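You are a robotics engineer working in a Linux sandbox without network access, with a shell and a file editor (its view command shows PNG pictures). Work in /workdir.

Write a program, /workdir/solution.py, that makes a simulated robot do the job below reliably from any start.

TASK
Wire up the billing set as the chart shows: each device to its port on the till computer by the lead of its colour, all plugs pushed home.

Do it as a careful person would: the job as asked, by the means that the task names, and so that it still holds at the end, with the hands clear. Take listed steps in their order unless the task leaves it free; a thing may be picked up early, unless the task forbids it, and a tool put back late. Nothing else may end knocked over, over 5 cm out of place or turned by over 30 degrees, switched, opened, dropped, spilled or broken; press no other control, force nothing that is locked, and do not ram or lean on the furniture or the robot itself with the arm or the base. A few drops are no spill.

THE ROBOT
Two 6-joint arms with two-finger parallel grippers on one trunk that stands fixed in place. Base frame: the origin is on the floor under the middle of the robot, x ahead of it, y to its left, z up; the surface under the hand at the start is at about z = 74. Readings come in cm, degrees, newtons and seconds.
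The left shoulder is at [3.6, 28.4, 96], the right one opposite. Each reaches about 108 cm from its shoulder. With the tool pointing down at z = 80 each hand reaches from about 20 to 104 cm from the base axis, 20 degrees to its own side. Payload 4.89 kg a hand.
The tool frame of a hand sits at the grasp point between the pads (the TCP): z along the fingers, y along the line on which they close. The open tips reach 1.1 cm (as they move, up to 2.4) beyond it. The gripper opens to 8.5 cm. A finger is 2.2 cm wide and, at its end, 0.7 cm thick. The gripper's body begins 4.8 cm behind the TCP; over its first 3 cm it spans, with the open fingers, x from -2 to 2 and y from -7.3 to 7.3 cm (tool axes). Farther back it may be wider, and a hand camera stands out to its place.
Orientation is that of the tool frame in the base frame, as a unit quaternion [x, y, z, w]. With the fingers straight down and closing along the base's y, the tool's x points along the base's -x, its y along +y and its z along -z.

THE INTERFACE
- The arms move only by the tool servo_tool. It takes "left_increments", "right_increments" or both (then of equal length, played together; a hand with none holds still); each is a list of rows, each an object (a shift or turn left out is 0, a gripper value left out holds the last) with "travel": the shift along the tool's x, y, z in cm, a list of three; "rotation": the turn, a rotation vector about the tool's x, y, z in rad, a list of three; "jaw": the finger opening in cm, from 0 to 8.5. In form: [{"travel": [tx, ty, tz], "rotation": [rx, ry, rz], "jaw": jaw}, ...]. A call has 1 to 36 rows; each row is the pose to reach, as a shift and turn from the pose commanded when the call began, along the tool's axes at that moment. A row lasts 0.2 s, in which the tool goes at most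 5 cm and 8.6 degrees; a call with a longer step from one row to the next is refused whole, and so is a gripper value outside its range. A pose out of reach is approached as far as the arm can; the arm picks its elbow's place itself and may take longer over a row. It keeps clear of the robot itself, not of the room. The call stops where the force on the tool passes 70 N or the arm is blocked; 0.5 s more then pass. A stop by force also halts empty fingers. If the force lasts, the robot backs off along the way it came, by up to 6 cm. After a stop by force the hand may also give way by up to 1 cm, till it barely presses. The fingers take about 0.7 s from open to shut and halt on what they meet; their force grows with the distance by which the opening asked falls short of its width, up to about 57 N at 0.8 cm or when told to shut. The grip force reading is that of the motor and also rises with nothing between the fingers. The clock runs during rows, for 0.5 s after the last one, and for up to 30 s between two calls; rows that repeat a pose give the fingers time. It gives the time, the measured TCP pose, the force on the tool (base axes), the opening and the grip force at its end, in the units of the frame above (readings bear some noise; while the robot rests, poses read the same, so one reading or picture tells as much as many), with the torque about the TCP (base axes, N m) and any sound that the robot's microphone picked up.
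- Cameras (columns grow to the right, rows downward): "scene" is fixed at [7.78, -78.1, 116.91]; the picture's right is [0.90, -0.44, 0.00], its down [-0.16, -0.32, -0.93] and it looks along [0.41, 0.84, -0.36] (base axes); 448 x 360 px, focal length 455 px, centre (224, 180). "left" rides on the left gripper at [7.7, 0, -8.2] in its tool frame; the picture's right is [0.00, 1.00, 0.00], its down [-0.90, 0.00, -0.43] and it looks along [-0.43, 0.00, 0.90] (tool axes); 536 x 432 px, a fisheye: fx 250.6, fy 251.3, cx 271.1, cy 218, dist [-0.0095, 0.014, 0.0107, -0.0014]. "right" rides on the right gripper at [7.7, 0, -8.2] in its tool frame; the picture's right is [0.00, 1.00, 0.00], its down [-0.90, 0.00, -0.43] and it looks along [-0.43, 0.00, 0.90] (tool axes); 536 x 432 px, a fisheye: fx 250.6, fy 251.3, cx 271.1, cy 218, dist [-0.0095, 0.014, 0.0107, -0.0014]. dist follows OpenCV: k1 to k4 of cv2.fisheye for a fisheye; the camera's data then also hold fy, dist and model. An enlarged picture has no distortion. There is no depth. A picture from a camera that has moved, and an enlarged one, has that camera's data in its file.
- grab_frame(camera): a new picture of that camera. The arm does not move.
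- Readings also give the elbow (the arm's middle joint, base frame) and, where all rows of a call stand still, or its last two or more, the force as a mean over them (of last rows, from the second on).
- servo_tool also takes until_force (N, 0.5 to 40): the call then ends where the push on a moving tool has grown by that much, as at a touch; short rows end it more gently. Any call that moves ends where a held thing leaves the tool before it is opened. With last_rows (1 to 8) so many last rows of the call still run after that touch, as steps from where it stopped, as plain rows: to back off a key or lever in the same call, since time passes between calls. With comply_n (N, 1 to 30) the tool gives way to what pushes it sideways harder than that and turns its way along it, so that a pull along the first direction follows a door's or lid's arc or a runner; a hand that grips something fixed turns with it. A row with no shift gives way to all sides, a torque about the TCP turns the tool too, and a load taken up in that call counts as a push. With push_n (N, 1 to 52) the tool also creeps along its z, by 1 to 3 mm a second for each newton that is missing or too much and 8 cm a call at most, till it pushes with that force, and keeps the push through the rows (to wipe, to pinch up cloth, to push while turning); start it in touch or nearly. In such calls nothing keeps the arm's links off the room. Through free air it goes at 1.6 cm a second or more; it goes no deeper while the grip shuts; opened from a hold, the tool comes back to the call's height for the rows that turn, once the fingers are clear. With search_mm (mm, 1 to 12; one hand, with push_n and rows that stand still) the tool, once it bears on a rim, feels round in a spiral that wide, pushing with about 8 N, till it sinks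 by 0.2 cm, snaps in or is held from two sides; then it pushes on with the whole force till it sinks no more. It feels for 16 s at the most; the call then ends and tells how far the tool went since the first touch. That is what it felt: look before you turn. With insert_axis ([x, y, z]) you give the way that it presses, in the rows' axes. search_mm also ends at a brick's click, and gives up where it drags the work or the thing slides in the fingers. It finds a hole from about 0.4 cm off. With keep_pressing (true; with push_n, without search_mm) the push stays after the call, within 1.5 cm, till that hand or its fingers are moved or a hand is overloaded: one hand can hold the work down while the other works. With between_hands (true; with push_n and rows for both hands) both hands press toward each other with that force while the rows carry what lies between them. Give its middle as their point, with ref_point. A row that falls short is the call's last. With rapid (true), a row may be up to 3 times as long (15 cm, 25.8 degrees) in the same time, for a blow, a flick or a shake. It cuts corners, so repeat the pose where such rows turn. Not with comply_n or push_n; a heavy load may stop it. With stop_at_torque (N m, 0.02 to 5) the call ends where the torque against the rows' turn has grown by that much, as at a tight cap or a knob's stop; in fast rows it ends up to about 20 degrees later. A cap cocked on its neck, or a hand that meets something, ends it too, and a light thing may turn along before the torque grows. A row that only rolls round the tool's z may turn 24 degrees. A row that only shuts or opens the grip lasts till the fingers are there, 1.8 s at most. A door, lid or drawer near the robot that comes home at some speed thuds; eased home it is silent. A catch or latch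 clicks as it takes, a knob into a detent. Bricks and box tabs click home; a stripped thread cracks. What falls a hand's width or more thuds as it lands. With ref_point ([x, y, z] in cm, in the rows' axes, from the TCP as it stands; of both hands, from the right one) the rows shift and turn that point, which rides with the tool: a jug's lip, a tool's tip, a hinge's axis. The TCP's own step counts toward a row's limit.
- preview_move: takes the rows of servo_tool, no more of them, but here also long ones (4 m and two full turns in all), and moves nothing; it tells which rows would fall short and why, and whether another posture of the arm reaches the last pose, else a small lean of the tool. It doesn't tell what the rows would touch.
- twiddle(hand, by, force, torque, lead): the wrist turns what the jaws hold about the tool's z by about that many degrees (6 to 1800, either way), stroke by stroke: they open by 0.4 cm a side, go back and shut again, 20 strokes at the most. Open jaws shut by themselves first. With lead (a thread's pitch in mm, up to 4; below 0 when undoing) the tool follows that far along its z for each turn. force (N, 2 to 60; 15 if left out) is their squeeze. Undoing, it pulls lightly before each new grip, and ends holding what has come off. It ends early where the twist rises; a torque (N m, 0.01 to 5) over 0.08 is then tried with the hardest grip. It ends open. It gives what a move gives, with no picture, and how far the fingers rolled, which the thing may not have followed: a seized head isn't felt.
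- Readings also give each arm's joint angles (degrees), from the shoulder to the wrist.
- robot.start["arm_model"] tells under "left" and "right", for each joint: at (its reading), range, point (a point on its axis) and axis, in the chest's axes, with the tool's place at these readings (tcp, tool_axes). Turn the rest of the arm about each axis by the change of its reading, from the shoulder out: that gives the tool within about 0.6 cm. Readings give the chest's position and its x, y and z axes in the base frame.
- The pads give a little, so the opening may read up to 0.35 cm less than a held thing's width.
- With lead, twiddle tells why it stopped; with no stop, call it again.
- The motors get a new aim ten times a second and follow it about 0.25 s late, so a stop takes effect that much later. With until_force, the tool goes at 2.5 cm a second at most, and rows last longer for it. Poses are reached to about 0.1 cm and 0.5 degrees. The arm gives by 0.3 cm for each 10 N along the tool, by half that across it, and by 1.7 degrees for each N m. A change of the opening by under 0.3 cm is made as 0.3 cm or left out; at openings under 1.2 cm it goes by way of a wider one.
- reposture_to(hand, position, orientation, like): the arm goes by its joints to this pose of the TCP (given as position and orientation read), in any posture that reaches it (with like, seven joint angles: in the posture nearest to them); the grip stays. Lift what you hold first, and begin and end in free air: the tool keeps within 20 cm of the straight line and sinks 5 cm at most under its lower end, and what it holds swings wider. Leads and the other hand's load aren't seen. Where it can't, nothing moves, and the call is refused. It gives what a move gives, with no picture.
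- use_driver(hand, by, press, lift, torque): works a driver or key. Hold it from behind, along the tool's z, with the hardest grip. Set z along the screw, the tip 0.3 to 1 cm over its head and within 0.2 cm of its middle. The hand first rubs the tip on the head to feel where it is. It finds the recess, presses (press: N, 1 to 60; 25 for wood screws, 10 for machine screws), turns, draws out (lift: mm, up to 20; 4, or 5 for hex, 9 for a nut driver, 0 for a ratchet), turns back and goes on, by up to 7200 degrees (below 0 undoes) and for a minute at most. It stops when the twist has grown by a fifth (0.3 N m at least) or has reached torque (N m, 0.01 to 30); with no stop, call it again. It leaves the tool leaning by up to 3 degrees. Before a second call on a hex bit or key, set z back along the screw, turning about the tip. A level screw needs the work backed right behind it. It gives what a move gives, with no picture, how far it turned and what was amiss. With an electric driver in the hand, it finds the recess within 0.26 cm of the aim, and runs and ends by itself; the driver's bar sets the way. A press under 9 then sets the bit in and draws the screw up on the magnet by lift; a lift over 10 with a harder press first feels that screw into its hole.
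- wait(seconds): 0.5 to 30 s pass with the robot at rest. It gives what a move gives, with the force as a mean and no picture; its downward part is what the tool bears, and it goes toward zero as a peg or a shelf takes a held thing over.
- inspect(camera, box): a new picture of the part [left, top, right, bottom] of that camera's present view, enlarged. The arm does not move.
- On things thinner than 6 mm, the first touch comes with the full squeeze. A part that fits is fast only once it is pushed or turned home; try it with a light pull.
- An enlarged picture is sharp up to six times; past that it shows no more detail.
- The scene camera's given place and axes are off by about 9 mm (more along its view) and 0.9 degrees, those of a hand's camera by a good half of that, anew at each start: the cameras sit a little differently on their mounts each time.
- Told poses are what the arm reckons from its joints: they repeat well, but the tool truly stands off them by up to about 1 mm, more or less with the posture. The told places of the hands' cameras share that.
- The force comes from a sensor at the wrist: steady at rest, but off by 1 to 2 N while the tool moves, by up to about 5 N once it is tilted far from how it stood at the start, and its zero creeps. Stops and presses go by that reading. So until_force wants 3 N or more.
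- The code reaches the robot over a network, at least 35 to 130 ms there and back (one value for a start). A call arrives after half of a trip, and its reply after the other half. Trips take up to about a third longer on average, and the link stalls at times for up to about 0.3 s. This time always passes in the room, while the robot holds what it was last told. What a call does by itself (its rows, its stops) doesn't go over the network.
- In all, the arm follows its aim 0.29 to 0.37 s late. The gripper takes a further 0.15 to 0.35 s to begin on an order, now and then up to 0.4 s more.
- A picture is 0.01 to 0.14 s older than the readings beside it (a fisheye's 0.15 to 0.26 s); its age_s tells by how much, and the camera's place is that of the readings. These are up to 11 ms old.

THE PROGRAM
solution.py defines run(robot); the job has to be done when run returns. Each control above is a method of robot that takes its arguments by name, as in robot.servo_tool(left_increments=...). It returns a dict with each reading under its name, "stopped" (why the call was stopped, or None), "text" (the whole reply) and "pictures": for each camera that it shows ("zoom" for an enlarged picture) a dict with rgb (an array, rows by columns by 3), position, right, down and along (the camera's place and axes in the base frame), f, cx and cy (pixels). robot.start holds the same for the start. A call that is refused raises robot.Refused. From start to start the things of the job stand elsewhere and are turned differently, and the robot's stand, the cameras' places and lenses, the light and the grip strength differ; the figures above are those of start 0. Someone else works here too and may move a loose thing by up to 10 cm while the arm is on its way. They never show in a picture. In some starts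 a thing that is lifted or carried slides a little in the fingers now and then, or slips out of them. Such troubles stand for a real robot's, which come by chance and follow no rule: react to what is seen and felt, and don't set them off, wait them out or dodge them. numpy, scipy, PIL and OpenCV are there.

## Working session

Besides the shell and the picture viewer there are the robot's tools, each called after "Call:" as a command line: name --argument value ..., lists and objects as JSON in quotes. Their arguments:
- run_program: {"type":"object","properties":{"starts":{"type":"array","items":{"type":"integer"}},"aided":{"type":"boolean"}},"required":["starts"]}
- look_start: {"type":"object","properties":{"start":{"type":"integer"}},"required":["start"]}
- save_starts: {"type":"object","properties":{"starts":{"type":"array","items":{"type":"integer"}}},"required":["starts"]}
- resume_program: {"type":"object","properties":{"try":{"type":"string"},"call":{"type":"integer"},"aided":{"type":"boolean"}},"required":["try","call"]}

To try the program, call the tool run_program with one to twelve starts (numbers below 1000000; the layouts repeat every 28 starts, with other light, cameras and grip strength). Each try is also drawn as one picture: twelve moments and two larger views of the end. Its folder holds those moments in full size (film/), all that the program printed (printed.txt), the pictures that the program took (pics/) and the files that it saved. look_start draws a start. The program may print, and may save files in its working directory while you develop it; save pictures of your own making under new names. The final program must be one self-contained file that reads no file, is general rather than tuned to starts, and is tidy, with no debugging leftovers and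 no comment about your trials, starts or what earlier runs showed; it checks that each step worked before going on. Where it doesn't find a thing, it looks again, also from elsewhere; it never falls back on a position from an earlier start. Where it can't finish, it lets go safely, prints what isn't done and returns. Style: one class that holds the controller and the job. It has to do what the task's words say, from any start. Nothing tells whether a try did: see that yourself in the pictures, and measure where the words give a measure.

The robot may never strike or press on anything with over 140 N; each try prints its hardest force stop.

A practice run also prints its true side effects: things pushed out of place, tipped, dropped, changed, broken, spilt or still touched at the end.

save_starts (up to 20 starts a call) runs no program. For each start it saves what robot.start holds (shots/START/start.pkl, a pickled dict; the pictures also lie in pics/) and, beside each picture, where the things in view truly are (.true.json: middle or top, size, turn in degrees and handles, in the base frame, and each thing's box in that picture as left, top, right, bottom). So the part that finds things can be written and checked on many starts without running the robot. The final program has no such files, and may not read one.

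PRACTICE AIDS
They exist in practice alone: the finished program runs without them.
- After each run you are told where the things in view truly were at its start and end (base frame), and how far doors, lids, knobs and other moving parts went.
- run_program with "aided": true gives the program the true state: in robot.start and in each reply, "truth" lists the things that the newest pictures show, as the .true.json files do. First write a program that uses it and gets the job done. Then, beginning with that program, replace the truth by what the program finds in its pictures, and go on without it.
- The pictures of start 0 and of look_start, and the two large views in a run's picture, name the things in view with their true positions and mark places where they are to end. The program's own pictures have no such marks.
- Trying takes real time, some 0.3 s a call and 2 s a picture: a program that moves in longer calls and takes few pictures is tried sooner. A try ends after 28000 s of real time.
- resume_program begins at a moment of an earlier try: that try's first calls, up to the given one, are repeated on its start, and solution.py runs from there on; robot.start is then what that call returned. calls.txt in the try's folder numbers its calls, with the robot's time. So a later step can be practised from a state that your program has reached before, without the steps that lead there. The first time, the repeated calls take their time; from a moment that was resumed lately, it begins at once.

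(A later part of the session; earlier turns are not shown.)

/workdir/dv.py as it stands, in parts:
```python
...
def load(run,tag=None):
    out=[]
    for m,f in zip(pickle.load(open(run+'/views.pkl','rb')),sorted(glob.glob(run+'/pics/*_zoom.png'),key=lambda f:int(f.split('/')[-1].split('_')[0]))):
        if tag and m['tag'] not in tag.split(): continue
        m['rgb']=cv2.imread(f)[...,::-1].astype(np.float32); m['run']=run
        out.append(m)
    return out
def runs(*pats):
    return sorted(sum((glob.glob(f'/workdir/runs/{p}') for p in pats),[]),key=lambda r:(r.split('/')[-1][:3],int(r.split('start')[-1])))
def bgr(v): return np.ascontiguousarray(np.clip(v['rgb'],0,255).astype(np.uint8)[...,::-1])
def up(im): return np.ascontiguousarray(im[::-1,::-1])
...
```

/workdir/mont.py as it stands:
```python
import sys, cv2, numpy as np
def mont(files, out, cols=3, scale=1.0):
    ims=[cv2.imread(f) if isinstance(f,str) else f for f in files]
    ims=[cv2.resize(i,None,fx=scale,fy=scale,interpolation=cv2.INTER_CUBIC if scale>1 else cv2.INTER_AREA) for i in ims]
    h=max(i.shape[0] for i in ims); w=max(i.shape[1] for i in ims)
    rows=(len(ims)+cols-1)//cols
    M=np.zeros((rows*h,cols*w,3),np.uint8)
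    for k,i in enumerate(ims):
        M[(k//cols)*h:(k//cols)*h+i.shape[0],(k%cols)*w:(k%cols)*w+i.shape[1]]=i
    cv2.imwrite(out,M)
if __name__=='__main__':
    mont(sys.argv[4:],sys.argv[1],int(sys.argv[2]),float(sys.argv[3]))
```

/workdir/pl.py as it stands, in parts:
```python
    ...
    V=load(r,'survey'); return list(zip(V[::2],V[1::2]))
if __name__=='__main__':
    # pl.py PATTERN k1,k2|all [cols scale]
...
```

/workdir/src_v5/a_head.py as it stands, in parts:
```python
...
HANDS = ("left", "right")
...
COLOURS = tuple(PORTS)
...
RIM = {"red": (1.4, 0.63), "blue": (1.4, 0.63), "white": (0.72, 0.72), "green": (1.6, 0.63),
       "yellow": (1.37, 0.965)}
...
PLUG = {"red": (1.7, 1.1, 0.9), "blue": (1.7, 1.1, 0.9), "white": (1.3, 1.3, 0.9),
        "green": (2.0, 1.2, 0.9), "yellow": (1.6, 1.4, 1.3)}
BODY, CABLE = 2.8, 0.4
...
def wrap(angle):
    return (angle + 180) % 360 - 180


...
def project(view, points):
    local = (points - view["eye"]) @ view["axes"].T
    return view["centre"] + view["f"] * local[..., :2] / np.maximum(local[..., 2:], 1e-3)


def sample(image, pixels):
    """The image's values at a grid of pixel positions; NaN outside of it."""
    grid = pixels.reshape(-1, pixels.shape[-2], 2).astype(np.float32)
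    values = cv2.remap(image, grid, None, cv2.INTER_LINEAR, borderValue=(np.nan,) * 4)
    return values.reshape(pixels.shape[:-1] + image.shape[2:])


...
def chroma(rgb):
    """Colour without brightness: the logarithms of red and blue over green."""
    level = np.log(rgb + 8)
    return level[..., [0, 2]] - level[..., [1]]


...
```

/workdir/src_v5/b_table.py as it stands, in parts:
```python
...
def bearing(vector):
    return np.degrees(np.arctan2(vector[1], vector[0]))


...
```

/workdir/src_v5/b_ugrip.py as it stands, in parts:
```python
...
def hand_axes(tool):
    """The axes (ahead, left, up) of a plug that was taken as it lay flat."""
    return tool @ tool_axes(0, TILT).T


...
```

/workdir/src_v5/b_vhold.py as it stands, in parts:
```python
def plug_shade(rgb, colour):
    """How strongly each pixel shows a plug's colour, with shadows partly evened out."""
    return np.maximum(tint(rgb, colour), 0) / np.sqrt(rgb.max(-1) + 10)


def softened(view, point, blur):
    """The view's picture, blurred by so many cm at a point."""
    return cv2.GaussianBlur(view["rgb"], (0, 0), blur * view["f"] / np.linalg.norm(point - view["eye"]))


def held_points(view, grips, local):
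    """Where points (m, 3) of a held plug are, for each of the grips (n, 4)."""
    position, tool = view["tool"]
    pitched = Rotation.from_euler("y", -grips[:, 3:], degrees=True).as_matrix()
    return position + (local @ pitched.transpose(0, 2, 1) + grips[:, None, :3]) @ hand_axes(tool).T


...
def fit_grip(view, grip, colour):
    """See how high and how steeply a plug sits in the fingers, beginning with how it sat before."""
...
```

View /workdir/view/a.png

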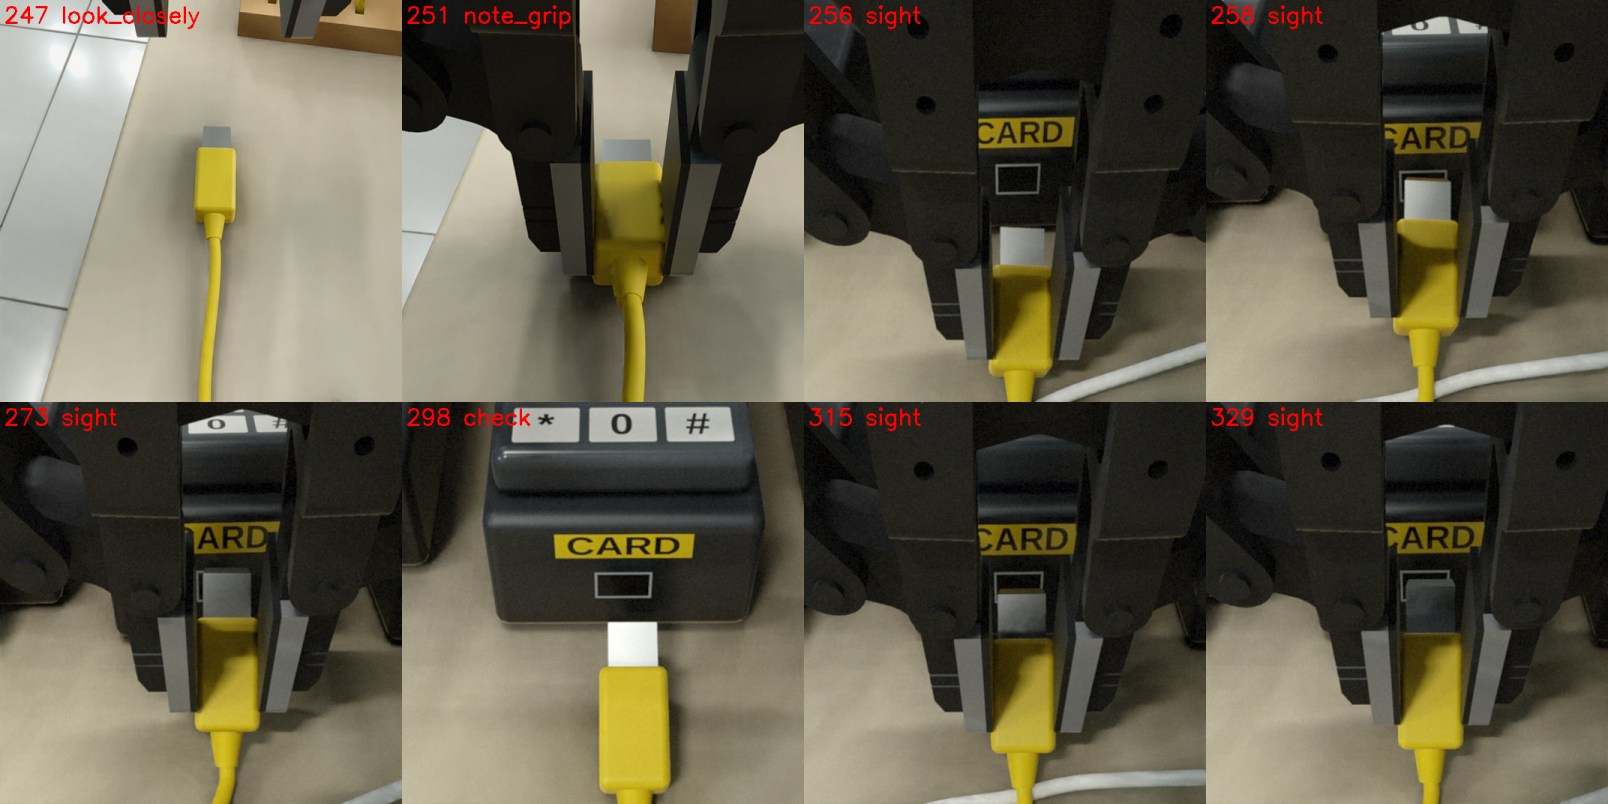

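```bash
cd /workdir && cat > gd.py <<'E'
exec(open('dv.py').read())
out=[]
for r in runs('016*','017*','018*','021*','023*'):
    try: M=pickle.load(open(r+'/views.pkl','rb'))
    except Exception: continue
    F=sorted(glob.glob(r+'/pics/*_zoom.png'),key=lambda f:int(f.split('/')[-1].split('_')[0]))
    last={}
    for m,f in zip(M,F):
        if m['tag'] not in('sight','note_grip') or m['grip'] is None or not m['truth'] or not m['colour']: continue
        P=[t for t in m['truth'] if t['name']==m['colour']+' plug']
        if not P: continue
        pos,ax=m['tool']; t=min(P,key=lambda t:np.linalg.norm(t['centre']-pos))
        if np.linalg.norm(t['centre']-pos)>5: continue
        H=hand_axes(ax); g=(np.array(t['centre'])-pos)@H
        hp=np.degrees(np.arcsin(H[2,0]))
        out.append(dict(run=r.split('/')[-1],n=m['n'],f=f,view={k:m[k] for k in('f','tool','centre','told','eye','axes')},tag=m['tag'],hand=m['hand'],colour=m['colour'],grip=m['grip'],g=g,tilt=t['tilt'],hp=hp,yaw=t['yaw'],hy=bearing(H[:,0])))
pickle.dump(out,open('grips.pkl','wb')); print(len(out))
for o in out:
    p=o['tilt']-90-o['hp']
    if o['tag']=='sight' and (abs(p)>5 or abs(o['g'][2]-o['grip'][2])>.3): print(o['run'],o['n'],o['colour'],'grip',o['grip'],'true',o['g'],o['tilt'],f"{o['hp']:.1f} {p:.0f}",int(wrap(o['yaw']-o['hy'])))
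E
python3 gd.py | cut -c1-150 | awk 'NR==1||!seen[$1 $3 int($2/25)]++' | head -70
```

```text
1674
016_start0 160 white grip [ 0.57  0.   -2.12  0.  ] true [ 0.48 -0.02 -2.13] 95 -0.1 5 -90
016_start1 254 white grip [  0.17   0.    -2.21 -16.57] true [-0.38 -0.02 -2.24] 101 16.3 -5 -90
016_start1 334 white grip [ 0.53 -0.   -2.1   0.  ] true [-0.11 -0.08 -1.98] 125 -0.1 35 -90
016_start1 352 white grip [ 0.53 -0.   -2.1   0.  ] true [-0.17 -0.1  -2.05] 127 0.2 37 -89
016_start2 93 blue grip [ 0.58  0.   -2.2   0.  ] true [ 0.52 -0.   -2.06] 84 0.3 -6 -90
016_start4 125 green grip [ 0.59 -0.   -2.12  0.  ] true [ 0.54 -0.   -1.93] 84 0.1 -6 -89
016_start4 165 green grip [ 0.58 -0.   -2.36  0.  ] true [ 0.34 -0.01 -2.  ] 77 -0.1 -13 -90
016_start8 112 blue grip [  0.66   0.    -1.74 -22.79] true [ 0.48  0.05 -2.19] 112 22.5 -0 -89
016_start8 248 white grip [  0.72   0.    -1.63 -27.49] true [ 0.54 -0.   -2.16] 117 27.4 -0 -89
016_start8 254 white grip [  0.72   0.    -1.63 -27.49] true [ 0.51  0.02 -2.26] 124 27.5 7 -90
016_start8 292 white grip [ 0.57  0.   -2.39  0.  ] true [-0.03 -0.02 -2.17] 98 -0.1 8 -89
016_start8 310 white grip [  0.59   0.    -2.2  -17.99] true [-0.41 -0.06 -2.14] 129 18.3 21 -89
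016_start8 334 white grip [-0.12  0.   -2.06  0.76] true [-0.61 -0.05 -2.15] 120 -0.7 31 -90
016_start8 462 white grip [  0.69   0.    -1.67 -29.39] true [ 0.29  0.01 -2.04] 116 29.3 -3 -89
016_start8 476 white grip [  0.64   0.    -1.62 -31.97] true [ 0.33  0.03 -2.14] 121 31.9 -1 -90
016_start8 528 red grip [ 0.57 -0.   -2.18  0.  ] true [ 0.61 -0.06 -2.31] 95 -0.2 5 -89
016_start8 605 white grip [ 0.58  0.   -2.36  0.  ] true [ 0.26 -0.11 -2.13] 84 0.2 -6 -90
016_start9 125 blue grip [ 0.58  0.   -2.44  0.  ] true [ 0.43  0.07 -2.58] 101 0.3 11 -89
016_start10 124 green grip [ 0.58  0.   -2.14  0.  ] true [ 0.5  -0.01 -1.93] 82 0.1 -8 -90
016_start10 126 green grip [ 0.8   0.   -2.08 -7.08] true [ 0.53 -0.   -2.  ] 89 6.8 -8 -90
016_start11 106 white grip [ 0.22  0.   -1.41  3.68] true [-0.13 -0.   -2.08] 85 -3.6 -1 -89
016_start11 252 blue grip [ 0.6  0.  -2.2  0. ] true [ 0.67  0.11 -2.22] 95 -0.2 5 -90
017_start14 326 red grip [ 0.55 -0.   -2.18  0.  ] true [ 0.6  -0.04 -2.28] 95 -0.1 5 -89
017_start15 154 green grip [ 0.59  0.   -2.11 -6.  ] true [ 0.59  0.09 -2.42] 96 6.1 -0 -90
017_start16 61 green grip [ 0.58  0.   -1.73 -6.  ] true [ 0.73  0.01 -2.15] 96 5.9 0 -90
017_start16 128 blue grip [ 0.6   0.   -1.95 -4.5 ] true [ 0.71 -0.06 -2.46] 95 4.6 0 -89
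017_start16 161 yellow grip [ 0.58  0.   -1.52 -7.5 ] true [ 0.9  -0.06 -1.97] 97 7.6 -1 -90
017_start16 209 white grip [  0.51   0.    -1.5  -13.5 ] true [ 0.63 -0.08 -2.02] 103 13.5 -0 -89
017_start16 270 white grip [  0.57   0.    -1.59 -12.  ] true [ 0.62  0.06 -2.03] 102 12.1 -0 -90
017_start16 366 red grip [ 0.68  0.   -1.86 -4.5 ] true [ 0.85  0.01 -2.27] 95 4.7 0 -90
017_start22 211 blue grip [ 0.57  0.   -2.16  0.  ] true [ 0.53 -0.01 -1.97] 81 0.2 -9 -90
017_start23 563 blue grip [ 0.55  0.   -2.44  0.  ] true [ 0.22  0.01 -1.98] 95 -0.3 5 -90
018_start2 298 blue grip [ 0.57  0.   -2.48  0.  ] true [ 0.53  0.04 -2.27] 82 -0.1 -8 -90
018_start2 300 blue grip [ 0.57  0.   -2.48  0.  ] true [ 0.49  0.06 -2.27] 82 -0.2 -8 -89
018_start5 212 white grip [ 0.55  0.   -2.33  0.  ] true [ 0.71 -0.   -2.13] 96 0.1 6 -89
018_start5 255 yellow grip [ 0.53 -0.   -2.28  0.  ] true [ 0.57  0.04 -1.94] 89 0.1 -1 -89
018_start16 77 green grip [ 0.6   0.   -2.09  0.  ] true [ 0.6  -0.01 -2.09] 96 -0.4 6 -89
018_start23 258 blue grip [ 0.64  0.   -2.59  0.  ] true [ 0.4   0.04 -2.07] 88 0.2 -2 -90
018_start23 291 blue grip [ 0.64  0.   -2.59  0.  ] true [ 0.39 -0.03 -2.05] 93 -0.2 3 -89
018_start24 298 white grip [ 0.53  0.   -2.39  0.  ] true [ 0.47  0.04 -1.89] 71 -0.1 -19 -90
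018_start24 300 white grip [  0.53   0.    -2.04 -18.  ] true [ 0.45  0.06 -1.83] 89 18.2 -19 -90
018_start25 78 green grip [ 0.57  0.   -2.09  0.  ] true [ 0.6  -0.05 -1.95] 82 -0.2 -8 -89
018_start27 62 green grip [ 0.56 -0.   -2.14  0.  ] true [ 0.55 -0.08 -2.33] 97 0.1 7 -90
021_start30 182 green grip [ 0.61  0.03 -2.42  0.  ] true [ 0.48 -0.04 -2.13] 85 0.1 -5 -90
021_start32 414 blue grip [ 0.55 -0.02 -2.51  0.  ] true [ 0.57  0.06 -2.43] 100 0.3 10 90
021_start42 341 red grip [ 0.61  0.   -2.21  0.  ] true [ 0.56 -0.   -2.23] 95 -0.1 5 -89
023_start4 365 green grip [ 0.57  0.07 -2.13  0.  ] true [ 0.61  0.01 -2.22] 98 0.1 8 -89
023_start8 369 red grip [ 0.58  0.01 -2.19  0.  ] true [ 0.66  0.07 -2.31] 97 0.3 7 -89
023_start10 60 blue grip [ 0.57  0.11 -2.09  6.  ] true [ 0.7  -0.01 -2.39] 84 -6.1 0 -89
023_start10 289 red grip [ 0.6   0.11 -1.81  6.  ] true [ 0.71 -0.03 -2.11] 84 -6.0 0 -89
023_start19 292 red grip [ 0.56  0.06 -2.16  0.  ] true [ 0.69  0.03 -2.24] 99 0.1 9 -89
023_start24 256 yellow grip [ 0.56  0.   -2.02  0.  ] true [ 0.94  0.05 -2.42] 117 -0.1 27 -89
023_start24 313 yellow grip [ 0.55  0.   -2.04  0.  ] true [ 0.58 -0.   -2.19] 129 -0.1 39 -90
023_start24 329 yellow grip [ 0.55  0.   -2.04  0.  ] true [ 0.51 -0.   -2.11] 134 0.1 44 -89
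```

```bash
cd /workdir && cat > gv.py <<'E'
exec(open('dv.py').read())
G=pickle.load(open('grips.pkl','rb'))
def truth(o): return np.r_[o['g'],o['tilt']-90-o['hp']]
def view(o): return {**o['view'],'rgb':cv2.imread(o['f'])[...,::-1].astype(np.float32)}
def crop(o,extra=()):
    v=view(o); im=bgr(v); im=(255*(im/255)**.75).astype(np.uint8)
    c=project(v,held_points(v,np.array([[.55,0,-2.1,0]]),np.zeros((1,3))))[0,0].astype(int); k=v['f']/825
    for P,col in extra:
        for p in project(v,P).reshape(-1,2): cv2.circle(im,tuple((p*16).astype(int)),20,col,-1,cv2.LINE_AA,4)
    im=cv2.getRectSubPix(im,(int(170*k),int(380*k)),(float(c[0]),float(c[1]))); im=up(cv2.resize(im,(170,380)))
    cv2.putText(im,f"{truth(o)[3]:.0f} {truth(o)[2]:.1f}",(2,18),0,.6,(0,0,255),2); return im
if __name__=='__main__':
    sel=[('016_start1',334),('016_start8',334),('016_start8',310),('018_start24',298),('016_start0',160),('016_start8',248),('023_start24',256),('023_start24',313),('023_start24',308),('018_start5',255),
    ('016_start4',165),('016_start9',125),('017_start22',211),('023_start4',365),('023_start19',292),('021_start32',414),('023_start10',58),('016_start8',112),('018_start25',78),('017_start16',161)]
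    mont([crop(next(o for o in G if o['run']==r and o['n']==n)) for r,n in sel],'view/a.png',10,1.0)
E
python3 gv.py
```

```text
(no output)
```

View /workdir/view/a.png

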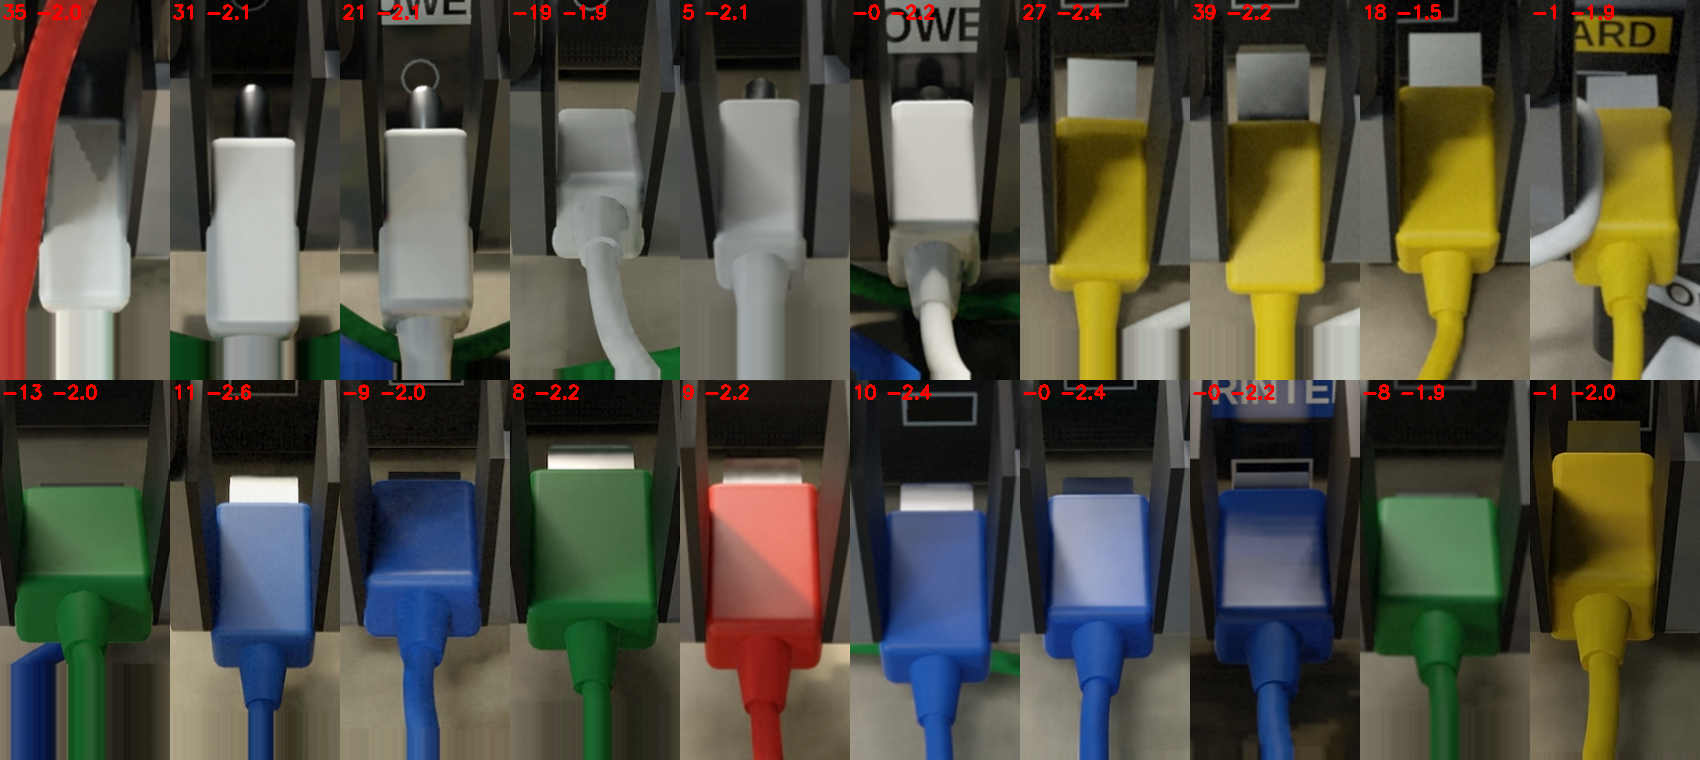

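```bash
cd /workdir && cat > gv2.py <<'E'
exec(open('gv.py').read().split("if __name__")[0])
sel=[('016_start8',334),('018_start24',298),('016_start0',160),('023_start24',256),('023_start24',313),('023_start24',308),('018_start5',255),
    ('016_start4',165),('016_start9',125),('023_start4',365),('023_start19',292),('023_start10',58)]
ims=[]
for r,n in sel:
    o=next(o for o in G if o['run']==r and o['n']==n); w,t,tip=PLUG[o['colour']]; v=view(o); a=BODY/2; th=RIM[o['colour']][1]/2-.08
    P=lambda L:held_points(v,truth(o)[None],np.array(L,float))[0]
    ims.append(crop(o,[(P([(a,y,t/2) for y in(-w/2,0,w/2)]+[(-a,y,z) for y in(-w/2,w/2) for z in(-t/2,t/2)]),(255,0,255)),(P([(a+tip,y,th) for y in (-.4,0,.4)]),(255,255,0))]))
mont(ims,'view/a.png',12,.9)
E
python3 gv2.py
```

```text
(no output)
```

View /workdir/view/a.png

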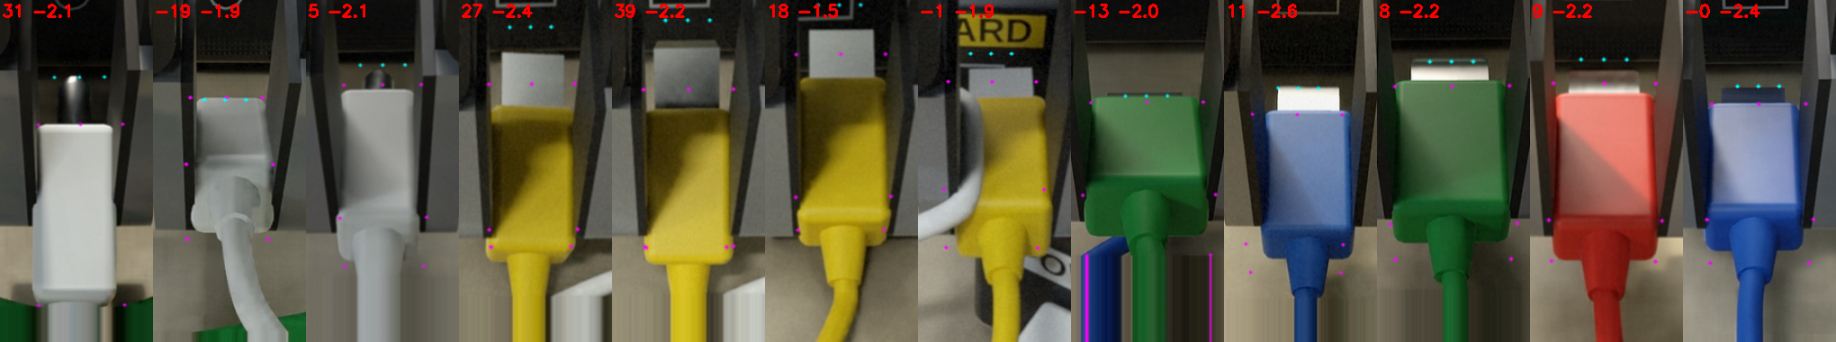

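```bash
cd /workdir && cat > ge.py <<'E'
exec(open('gv.py').read().split("if __name__")[0])
from multiprocessing import Pool
exec(open(sys.argv[1]).read()) if len(sys.argv)>1 and sys.argv[1]!='-' else None
def tru(o):
    t=truth(o).copy()
    if o['colour']=='yellow': t[0]-=.25*np.cos(np.radians(t[3])); t[2]-=.25*np.sin(np.radians(t[3]))
    return t
def tipz(g,c): return g[2]+(BODY/2+PLUG[c][2])*np.sin(np.radians(g[3]))
def one(r):
    mis={h:[np.zeros(4)] for h in HANDS}; g0={}; res=[]; seen_n={}
    for o in G:
        if o['run']!=r: continue
        h,c=o['hand'],o['colour']; v=view(o)
        if o['tag']=='note_grip' or (h not in g0 or g0[h][1]!=c):
            g0[h]=(np.r_[o['grip'][0],0,o['grip'][2] if o['grip'][3]==0 else -2.15,0],c)
        if o['tag']=='note_grip':
            m=fit_grip(v,g0[h][0],c)-g0[h][0]; mis[h].append(m); est=g0[h][0]+m-np.median(mis[h],axis=0)
        else:
            e=g0[h][0]+np.median(mis[h],axis=0); est=g0[h][0]+fit_grip(v,e,c)-e
        t=tru(o); res.append((r,o['n'],c,o['tag'],est,t,tipz(est,c)-tipz(t,c),est[3]-t[3],tipz(g0[h][0],c)-tipz(t,c)))
    return res
rs=sorted({o['run'] for o in G if o['run'][:3] in('021','023') or o['run'] in('016_start1','016_start8','016_start4','016_start9','018_start24','017_start22','018_start2')})
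with Pool(2) as p: R=sum(p.map(one,rs,1),[])
pickle.dump(R,open('/tmp/ge.pkl','wb'))
R=[x for x in R if x[3]=='sight' or abs(x[5][3])>8]
for c in COLOURS:
    E=np.array([x[6:9] for x in R if x[2]==c]); print(c,len(E),'tip med %.2f p90 %.2f p99 %.2f | pitch med %.1f p90 %.1f p99 %.1f | unfitted tip p90 %.2f'%(np.median(E[:,0]),*np.percentile(abs(E[:,0]),(90,99)),np.median(E[:,1]),*np.percentile(abs(E[:,1]),(90,99)),np.percentile(abs(E[:,2]),90)))
bad=[x for x in R if abs(x[6])>.33 or abs(x[7])>9]; print(len(bad),'bad of',len(R))
for x in bad[:int(sys.argv[2]) if len(sys.argv)>2 else 14]: print(x[0],x[1],x[2][0],x[4][[0,2,3]],x[5][[0,2,3]],'%.2f'%x[6])
E
time python3 ge.py - 24
```

```text
red 117 tip med 0.02 p90 0.12 p99 0.17 | pitch med -0.1 p90 2.6 p99 3.7 | unfitted tip p90 0.10
blue 123 tip med 0.03 p90 0.15 p99 0.59 | pitch med 0.1 p90 2.9 p99 11.2 | unfitted tip p90 0.08
white 169 tip med -0.01 p90 0.49 p99 1.87 | pitch med 0.1 p90 4.3 p99 38.1 | unfitted tip p90 0.30
green 125 tip med 0.02 p90 0.13 p99 0.19 | pitch med -0.2 p90 3.1 p99 4.6 | unfitted tip p90 0.11
yellow 128 tip med -0.01 p90 0.14 p99 1.59 | pitch med -0.2 p90 3.3 p99 34.9 | unfitted tip p90 0.09
48 bad of 662
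016_start1 236 w [ 0.59 -2.83  0.  ] [-0.03 -2.39 -0.06] -0.44
016_start1 238 w [ 0.59 -3.   12.  ] [ 0.06 -2.38  0.2 ] -0.16
016_start1 254 w [ 0.59 -3.28 13.5 ] [-0.38 -2.24 -5.29] -0.29
016_start1 334 w [ 0.59 -2.4  -3.  ] [-0.11 -1.98 35.05] -1.86
016_start1 343 w [ 0.59 -2.43 -3.  ] [-0.14 -1.98 36.05] -1.92
016_start1 352 w [ 0.59 -2.38 -1.5 ] [-0.17 -2.05 36.82] -1.77
016_start8 292 w [ 0.57 -2.63  9.  ] [-0.03 -2.17  8.05] -0.43
016_start8 294 w [ 0.57 -2.66  9.  ] [-0.01 -2.23  8.18] -0.39
016_start8 310 w [ 0.57 -2.68  3.  ] [-0.41 -2.14 20.71] -1.24
016_start8 312 w [ 0.57 -2.63  1.5 ] [-0.41 -2.12 21.35] -1.29
016_start8 318 w [ 0.57 -2.63  0.  ] [-0.41 -2.08 21.46] -1.39
016_start8 320 w [ 0.57 -2.58 -1.5 ] [-0.38 -2.08 21.17] -1.39
016_start8 334 w [ 0.57 -2.83  0.  ] [-0.61 -2.15 30.74] -1.86
016_start8 336 w [ 0.57 -2.83  0.  ] [-0.52 -2.11 30.31] -1.89
016_start8 358 w [ 0.57 -2.77  3.  ] [-0.04 -2.26  0.94] -0.43
016_start8 360 w [ 0.57 -2.95  7.5 ] [-0.11 -2.29  1.28] -0.41
016_start8 382 w [ 0.57 -3.    0.  ] [-0.21 -2.29 -2.83] -0.59
016_start8 384 w [ 0.57 -3.    0.  ] [-0.17 -2.39 -2.89] -0.49
016_start8 390 w [ 0.57 -3.12  1.5 ] [-0.22 -2.44  0.25] -0.63
016_start8 392 w [ 0.57 -3.07  0.  ] [-0.25 -2.47  0.25] -0.61
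016_start8 398 w [ 0.57 -3.12  1.5 ] [-0.16 -2.43  0.25] -0.64
016_start8 400 w [ 0.57 -3.12  4.5 ] [-0.14 -2.45  0.89] -0.52
016_start8 406 w [ 0.57 -3.12  3.  ] [-0.16 -2.46  0.47] -0.56
016_start8 408 w [ 0.57 -3.1   1.5 ] [-0.27 -2.47 -0.11] -0.56
real	0m25.679s
user	0m44.715s
sys	0m3.866s
```

```bash
cd /workdir && cat > f1.py <<'E'
import os
WT,WP,WA,WU=[float(x) for x in os.environ.get('W4','0.5,0.03,1.5,0.5').split(',')]
def edge_strips(colour):
    a, w, t = BODY / 2, PLUG[colour][0] / 2, PLUG[colour][1] / 2
    middle = np.linspace(-0.7, 0.7, 6) * w
    corners = np.outer((-1, 1), np.linspace(0.45, w - 0.1, 3)).ravel()
    e=a+PLUG[colour][2]-0.05; th=RIM[colour][1]/2-0.15 if colour!='white' else 0.05; tw=np.linspace(-1,1,6)*(RIM[colour][0]/2-0.25)
    rows = [(a - 0.08, middle, t - 0.08), (a - 0.03, middle, t - 0.03),
            (0.08 - a, corners, 0.08 - t), (0.03 - a, corners, 0.03 - t),
            (0.15 - a, middle, t), (-a, middle, t - 0.15),
            (e-0.05,tw,th-0.03),(e+0.05,tw,th+0.03)]
    return np.array([(ahead, left, up) for ahead, lefts, up in rows for left in lefts])
def fit_grip(view, grip, colour):
    rgb = softened(view, view["tool"][0], 0.022)
    image = np.dstack([plug_shade(rgb, colour), np.log(rgb + 10).mean(-1), 4 * chroma(rgb)])
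    steps = np.array(list(itertools.product([-.4,-.2,0,.2,.4] if WA<9 else [0], [0], np.arange(-1.0, 0.8, 0.03), np.arange(-24, 43, 2))))
    values = sample(image, project(view, held_points(view, grip + steps, edge_strips(colour))))
    sides = values.reshape(len(steps), 4, 2, -1, 4).mean(3)
    change = np.nan_to_num(sides[:, :, 0] - sides[:, :, 1])
    front = np.maximum(change[:, 0, 0], 0)
    change[:,3]*=(grip[3]+steps[:,3:]>-8)
    rear = np.log1p(np.linalg.norm(change[:, 1:, 1:], axis=-1) / 0.2) @ (1, 0.5, WT)
    scores = 3 * front / (front.max() + 1e-6) + rear - abs(steps) @ (WA, 0, WU, 0)-WP*np.minimum(abs(steps[:,3]),20)
    return grip + steps[scores.argmax()]
E
sed -i "s/ or o\['run'\] in('016_start1','016_start8','016_start4'/ or o['run'] in('016_start4'/" ge.py
python3 ge.py - 12; for w in 0,0.04,99,0.5 0,0.04,1.5,0.5 0.5,0.04,1.5,0.5; do echo $w; W4=$w python3 ge.py f1.py 10; done
```

```text
red 109 tip med 0.03 p90 0.12 p99 0.17 | pitch med -0.1 p90 2.5 p99 3.7 | unfitted tip p90 0.10
blue 115 tip med 0.03 p90 0.15 p99 0.59 | pitch med 0.1 p90 2.9 p99 11.4 | unfitted tip p90 0.09
white 120 tip med 0.01 p90 0.12 p99 0.25 | pitch med 0.0 p90 2.7 p99 17.2 | unfitted tip p90 0.08
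green 117 tip med 0.03 p90 0.13 p99 0.19 | pitch med -0.2 p90 3.1 p99 4.6 | unfitted tip p90 0.12
yellow 122 tip med -0.00 p90 0.14 p99 1.60 | pitch med -0.2 p90 3.3 p99 35.0 | unfitted tip p90 0.09
16 bad of 583
018_start24 293 w [ 0.53 -2.35  0.75] [  0.47  -1.84 -19.06] 0.27
018_start24 300 w [ 0.53 -2.44 10.5 ] [  0.45  -1.83 -19.18] 0.57
021_start30 236 b [ 0.56 -2.09 12.  ] [ 0.54 -2.21  0.17] 0.59
021_start33 240 b [ 0.58 -2.42  9.  ] [ 0.55 -2.43  0.05] 0.37
023_start10 58 b [ 0.57 -2.09  6.  ] [ 0.64 -2.44 -0.06] 0.60
023_start10 287 r [ 0.6  -1.81  6.  ] [ 0.71 -2.07  0.05] 0.50
023_start17 118 b [ 0.58 -2.06 12.  ] [ 0.61 -2.23  0.05] 0.65
023_start17 134 b [ 0.6  -2.01  9.  ] [ 0.58 -2.2  -0.06] 0.55
023_start24 256 y [ 0.56 -2.29 -4.5 ] [ 0.72 -2.53 27.05] -1.20
023_start24 258 y [ 0.56 -2.24 -3.  ] [ 0.69 -2.55 26.68] -1.05
023_start24 273 y [ 0.56 -2.47  3.  ] [ 0.57 -2.49 38.45] -1.51
023_start24 313 y [ 0.55 -2.46  6.  ] [ 0.39 -2.35 39.05] -1.54
0,0.04,99,0.5
red 109 tip med 0.03 p90 0.12 p99 0.21 | pitch med 0.1 p90 2.3 p99 4.1 | unfitted tip p90 0.10
blue 115 tip med 0.03 p90 0.14 p99 0.64 | pitch med 0.1 p90 3.1 p99 11.7 | unfitted tip p90 0.09
white 120 tip med 0.01 p90 0.11 p99 0.25 | pitch med -0.1 p90 2.2 p99 17.4 | unfitted tip p90 0.08
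green 117 tip med 0.03 p90 0.12 p99 0.19 | pitch med -0.1 p90 3.3 p99 6.0 | unfitted tip p90 0.12
yellow 122 tip med 0.00 p90 0.14 p99 1.63 | pitch med -0.2 p90 4.1 p99 33.8 | unfitted tip p90 0.09
15 bad of 583
018_start24 293 w [ 0.53 -2.36  1.  ] [  0.47  -1.84 -19.06] 0.27
018_start24 300 w [ 0.53 -2.43 10.  ] [  0.45  -1.83 -19.18] 0.56
021_start30 236 b [ 0.56 -2.11 14.  ] [ 0.54 -2.21  0.17] 0.65
021_start33 240 b [ 0.58 -2.45 10.  ] [ 0.55 -2.43  0.05] 0.38
023_start10 58 b [ 0.57 -2.09  6.  ] [ 0.64 -2.44 -0.06] 0.59
023_start10 287 r [ 0.6  -1.78  6.  ] [ 0.71 -2.07  0.05] 0.53
023_start17 118 b [ 0.58 -2.06 12.  ] [ 0.61 -2.23  0.05] 0.65
023_start17 134 b [ 0.6  -2.01 10.  ] [ 0.58 -2.2  -0.06] 0.59
023_start24 256 y [ 0.56 -2.27 -4.  ] [ 0.72 -2.53 27.05] -1.15
023_start24 258 y [ 0.56 -2.21 -2.  ] [ 0.69 -2.55 26.68] -0.97
0,0.04,1.5,0.5
red 109 tip med 0.03 p90 0.13 p99 0.21 | pitch med -0.1 p90 2.4 p99 4.2 | unfitted tip p90 0.10
blue 115 tip med 0.03 p90 0.15 p99 0.64 | pitch med 0.1 p90 3.9 p99 11.7 | unfitted tip p90 0.09
white 120 tip med 0.02 p90 0.12 p99 0.32 | pitch med -0.1 p90 2.3 p99 17.4 | unfitted tip p90 0.08
green 117 tip med 0.02 p90 0.12 p99 0.19 | pitch med -0.1 p90 3.3 p99 6.1 | unfitted tip p90 0.12
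yellow 122 tip med 0.01 p90 0.14 p99 1.61 | pitch med -0.1 p90 4.1 p99 40.8 | unfitted tip p90 0.09
15 bad of 583
018_start24 293 w [ 0.53 -2.3   1.  ] [  0.47  -1.84 -19.06] 0.33
018_start24 300 w [ 0.53 -2.37 10.  ] [  0.45  -1.83 -19.18] 0.62
021_start30 236 b [ 0.56 -2.11 14.  ] [ 0.54 -2.21  0.17] 0.65
021_start33 240 b [ 0.58 -2.45 10.  ] [ 0.55 -2.43  0.05] 0.38
023_start10 58 b [ 0.57 -2.09  6.  ] [ 0.64 -2.44 -0.06] 0.59
023_start10 287 r [ 0.6  -1.78  6.  ] [ 0.71 -2.07  0.05] 0.53
023_start17 118 b [ 0.58 -2.06 12.  ] [ 0.61 -2.23  0.05] 0.65
023_start17 134 b [ 0.6  -2.01 10.  ] [ 0.58 -2.2  -0.06] 0.59
023_start24 256 y [ 0.56 -2.27 -4.  ] [ 0.72 -2.53 27.05] -1.15
023_start24 258 y [ 0.56 -2.21 -2.  ] [ 0.69 -2.55 26.68] -0.97
0.5,0.04,1.5,0.5
red 109 tip med 0.03 p90 0.12 p99 0.18 | pitch med -0.1 p90 2.1 p99 4.2 | unfitted tip p90 0.10
blue 115 tip med 0.01 p90 0.14 p99 0.29 | pitch med -0.1 p90 2.1 p99 4.6 | unfitted tip p90 0.09
white 120 tip med 0.02 p90 0.20 p99 0.70 | pitch med -1.2 p90 4.2 p99 14.6 | unfitted tip p90 0.08
green 117 tip med 0.02 p90 0.12 p99 0.19 | pitch med -0.1 p90 2.6 p99 5.9 | unfitted tip p90 0.12
yellow 122 tip med 0.01 p90 0.13 p99 0.58 | pitch med -0.1 p90 2.9 p99 10.9 | unfitted tip p90 0.09
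10 bad of 583
018_start24 293 w [ 0.53 -2.3   1.  ] [  0.47  -1.84 -19.06] 0.33
018_start24 298 w [ 0.53 -1.68 -4.  ] [  0.47  -1.89 -18.95] 0.80
018_start24 300 w [ 0.53 -2.13 -6.  ] [  0.45  -1.83 -19.18] 0.22
021_start33 358 g [ 0.58 -2.07 10.  ] [ 0.32 -2.06  0.94] 0.35
023_start10 58 b [ 0.57 -2.09  6.  ] [ 0.64 -2.44 -0.06] 0.59
023_start13 190 w [ 0.18 -1.9   8.  ] [ 0.51 -2.13 -0.06] 0.55
023_start17 83 w [ 0.56 -1.61  8.  ] [ 0.63 -2.02 -0.06] 0.73
023_start24 315 y [ 0.35 -2.41 32.  ] [ 0.42 -2.3  39.05] -0.38
023_start24 329 y [ 0.35 -2.47 32.  ] [ 0.33 -2.28 43.94] -0.63
023_start24 348 y [  0.15  -3.04 -10.  ] [-0.08 -2.52 71.37] -3.54
```

```bash
cd /workdir && cat > gv3.py <<'E'
exec(open('gv.py').read().split("if __name__")[0])
exec(open(sys.argv[1]).read())
ims=[]
for a in sys.argv[2].split(','):
    r,s,n=a.split(':'); o=next(o for o in G if o['run']==f'{r}_start{s}' and o['n']==int(n)); v=view(o); c=o['colour']
    g=fit_grip(v,np.array([o['grip'][0],0,-2.15,0]),c); ims.append(crop(o,[(held_points(v,g[None],edge_strips(c))[0],(255,0,255))])); print(a,g)
mont(ims,'view/a.png',12,1.0)
E
W4=0.5,0.04,1.5,0.5 python3 gv3.py f1.py 023:10:58,023:10:287,023:13:190,023:17:83,023:17:118,021:33:358,021:30:236,018:24:298,023:24:348,023:24:256
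```

```text
023:10:58 [ 0.57  0.   -2.04  4.  ]
023:10:287 [ 0.6   0.   -1.86 -2.  ]
023:13:190 [ 0.38  0.   -2.13 18.  ]
023:17:83 [ 0.56  0.   -1.68  8.  ]
023:17:118 [ 0.58  0.   -2.28 -2.  ]
021:33:358 [ 0.58  0.   -1.95  8.  ]
021:30:236 [ 0.56  0.   -2.16 -2.  ]
018:24:298 [ 0.53  0.   -1.59 -6.  ]
023:24:348 [  0.15   0.    -3.06 -10.  ]
023:24:256 [ 0.56  0.   -2.55 24.  ]
```

View /workdir/view/a.png

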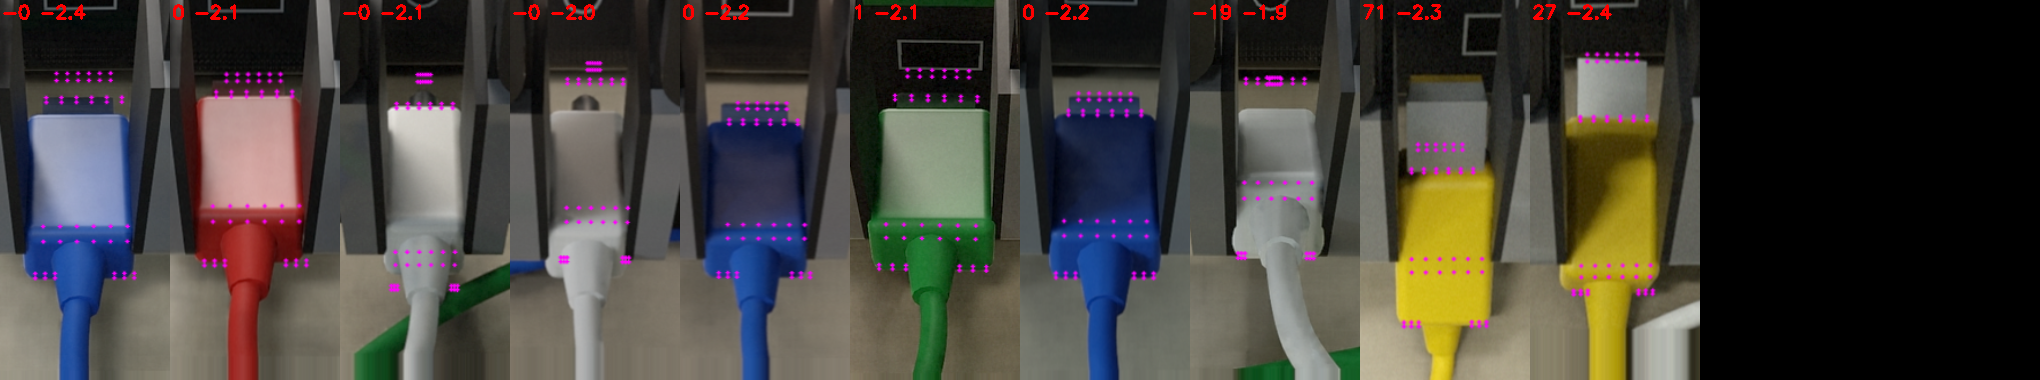

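```bash
cd /workdir && cat > f2.py <<'E'
import os
WS,WF,WC,WT,WTW,WP,WA,WU=[float(x) for x in os.environ.get('W4','1.5,0.5,0.7,0.5,0.3,0.04,1.5,0.5').split(',')]
def edge_strips(colour):
    a, w, t = BODY / 2, PLUG[colour][0] / 2, PLUG[colour][1] / 2
    middle = np.linspace(-0.7, 0.7, 6) * w
    corners = np.outer((-1, 1), np.linspace(0.45, w - 0.1, 3)).ravel()
    sh=np.outer((-1, 1), np.linspace(w-0.2, w - 0.1, 3)).ravel()
    e=a+PLUG[colour][2]-0.05; th=RIM[colour][1]/2-0.15 if colour!='white' else 0.05; tw=np.linspace(-1,1,6)*(RIM[colour][0]/2-0.25)
    rows = [(a - 0.1, middle, t - 0.1), (a - 0.02, middle, t - 0.02),
            (a - 0.1, sh, t - 0.1), (a - 0.02, sh, t - 0.02),
            (0.08 - a, corners, 0.08 - t), (0.03 - a, corners, 0.03 - t),
            (0.15 - a, middle, t), (-a, middle, t - 0.15),
            (e-0.05,tw,th-0.03),(e+0.05,tw,th+0.03)]
    return np.array([(ahead, left, up) for ahead, lefts, up in rows for left in lefts])
def fit_grip(views, grip, colour):
    steps = np.array(list(itertools.product([-.4,-.2,0,.2,.4] if WA<9 else [0], [0], np.arange(-1.0, 0.8, 0.03), np.arange(-24, 43, 2))))
    F=[]
    for view in views:
        rgb = softened(view, view["tool"][0], 0.022)
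        image = np.dstack([plug_shade(rgb, colour), np.log(rgb + 10).mean(-1), 4 * chroma(rgb)])
        values = sample(image, project(view, held_points(view, grip + steps, edge_strips(colour))))
        sides = values.reshape(len(steps), 5, 2, -1, 4).mean(3)
        change = np.nan_to_num(sides[:, :, 0] - sides[:, :, 1])
        front = np.maximum(change[:, 0, 0], 0)
        change[:,4]*=(grip[3]+steps[:,3:]>-8)
        F.append(np.c_[front / (front.max() + 1e-6),np.log1p(np.linalg.norm(change[:, :, 1:], axis=-1) / 0.2)])
    scores = np.min(F,axis=0)@(WS,WF,WC,1,0.5,WTW if colour=='white' else WT) - abs(steps) @ (WA, 0, WU, 0)-WP*np.minimum(abs(steps[:,3]),20)
    return grip + steps[scores.argmax()]
E
python3 - <<'E'
s=open('ge.py').read()
s=s.replace("m=fit_grip(v,g0[h][0],c)-g0[h][0]; mis[h].append(m); est=g0[h][0]+m-np.median(mis[h],axis=0)","m=fit_grip([v],g0[h][0],c)-g0[h][0]; mis[h].append(m); continue")
s=s.replace("            e=g0[h][0]+np.median(mis[h],axis=0); est=g0[h][0]+fit_grip(v,e,c)-e","""            p=seen_n.get(h); seen_n[h]=(o['n'],v)
            if not p or o['n']-p[0]!=2: continue
            e=g0[h][0]+np.median(mis[h],axis=0); est=g0[h][0]+fit_grip([p[1],v],e,c)-e""")
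s=s.replace("if o['run'][:3] in('021','023') or","if o['run'][:3] in('018','021','023') or")
open('ge2.py','w').write(s)
E
time python3 ge2.py f2.py 10; W4=1.5,0.5,0.7,0.5,0.3,0.04,99,0.5 python3 ge2.py f2.py 10
```

```text
red 73 tip med 0.04 p90 0.12 p99 0.18 | pitch med -0.1 p90 2.1 p99 3.2 | unfitted tip p90 0.09
blue 77 tip med 0.03 p90 0.14 p99 0.20 | pitch med 0.1 p90 2.1 p99 2.5 | unfitted tip p90 0.09
white 79 tip med 0.01 p90 0.13 p99 0.34 | pitch med -0.2 p90 2.4 p99 12.4 | unfitted tip p90 0.09
green 76 tip med 0.03 p90 0.13 p99 0.19 | pitch med -0.1 p90 2.3 p99 4.1 | unfitted tip p90 0.10
yellow 78 tip med 0.03 p90 0.10 p99 0.20 | pitch med 0.1 p90 2.4 p99 4.7 | unfitted tip p90 0.09
2 bad of 383
018_start24 300 w [ 0.53 -2.43 16.  ] [  0.45  -1.83 -19.18] 0.79
023_start24 315 y [ 0.35 -2.38 32.  ] [ 0.42 -2.3  39.05] -0.35
red 73 tip med 0.03 p90 0.11 p99 0.15 | pitch med -0.1 p90 2.1 p99 3.2 | unfitted tip p90 0.09
blue 77 tip med 0.03 p90 0.14 p99 0.17 | pitch med 0.1 p90 2.1 p99 2.5 | unfitted tip p90 0.09
white 79 tip med 0.01 p90 0.13 p99 0.31 | pitch med -0.1 p90 2.4 p99 12.4 | unfitted tip p90 0.09
green 76 tip med 0.03 p90 0.12 p99 0.16 | pitch med -0.1 p90 2.2 p99 4.1 | unfitted tip p90 0.10
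yellow 78 tip med 0.03 p90 0.10 p99 0.25 | pitch med -0.1 p90 2.1 p99 4.0 | unfitted tip p90 0.09
2 bad of 383
018_start24 300 w [ 0.53 -2.49 16.  ] [  0.45  -1.83 -19.18] 0.73
023_start24 315 y [ 0.55 -2.59 32.  ] [ 0.42 -2.3  39.05] -0.56
real	1m10.066s
user	2m1.834s
sys	0m13.580s
```

```bash
cd /workdir && python3 - <<'E'
import pickle,numpy as np
R=pickle.load(open('/tmp/ge.pkl','rb'))
E=np.array([(x[6],x[8]) for x in R]); d=E[:,0]-E[:,1]
print('fit-unfitted',np.percentile(abs(d),(50,75,90,95,98)).round(2), 'corr',np.corrcoef(np.clip(d,-.3,.3),-np.clip(E[:,1],-.3,.3))[0,1].round(2))
for t in (0,.1,.15,.2,.25,.33,9):
    e=np.where(abs(d)>t,E[:,0],E[:,1]); print(t,np.percentile(abs(e-np.median(e)),(75,90,97,99)).round(2),(abs(e)>.2).sum())
print([(x[0][4:],x[1],round(dd,2),round(-x[8],2)) for x,dd in zip(R,d) if abs(dd)>.17 or abs(x[8])>.2])
E
```

```text
fit-unfitted [0.05 0.08 0.13 0.17 0.24] corr 0.5
0 [0.08 0.11 0.16 0.19] 2
0.1 [0.06 0.11 0.15 0.18] 2
0.15 [0.05 0.09 0.16 0.19] 3
0.2 [0.05 0.08 0.13 0.2 ] 5
0.25 [0.05 0.08 0.14 0.22] 7
0.33 [0.05 0.08 0.15 0.33] 9
9 [0.05 0.09 0.18 0.33] 10
[('start4', 167, np.float64(-0.12), np.float64(-0.21)), ('start9', 127, np.float64(0.34), np.float64(0.24)), ('start9', 208, np.float64(-0.17), np.float64(0.02)), ('start1', 165, np.float64(0.18), np.float64(0.03)), ('start14', 134, np.float64(0.17), np.float64(0.14)), ('start16', 163, np.float64(0.18), np.float64(0.01)), ('start16', 347, np.float64(0.17), np.float64(0.02)), ('start23', 266, np.float64(0.3), np.float64(0.47)), ('start24', 300, np.float64(0.53), np.float64(-0.2)), ('start25', 64, np.float64(0.19), np.float64(0.01)), ('start25', 80, np.float64(-0.25), np.float64(-0.12)), ('start27', 181, np.float64(0.17), np.float64(0.17)), ('start27', 238, np.float64(-0.19),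 np.float64(-0.22)), ('start5', 214, np.float64(0.23), np.float64(0.37)), ('start32', 416, np.float64(0.27), np.float64(0.33)), ('start34', 168, np.float64(0.18), np.float64(0.02)), ('start10', 289, np.float64(0.17), np.float64(0.03)), ('start13', 114, np.float64(0.23), np.float64(0.21)), ('start19', 56, np.float64(0.18), np.float64(0.01)), ('start19', 294, np.float64(0.17), np.float64(0.2)), ('start24', 258, np.float64(0.69), np.float64(0.68)), ('start24', 315, np.float64(0.88), np.float64(1.44)), ('start4', 76, np.float64(0.18), np.float64(0.01)), ('start4', 367, np.float64(0.26), np.float64(0.18)), ('start8', 371, np.float64(0.2), np.float64(0.15))]
```

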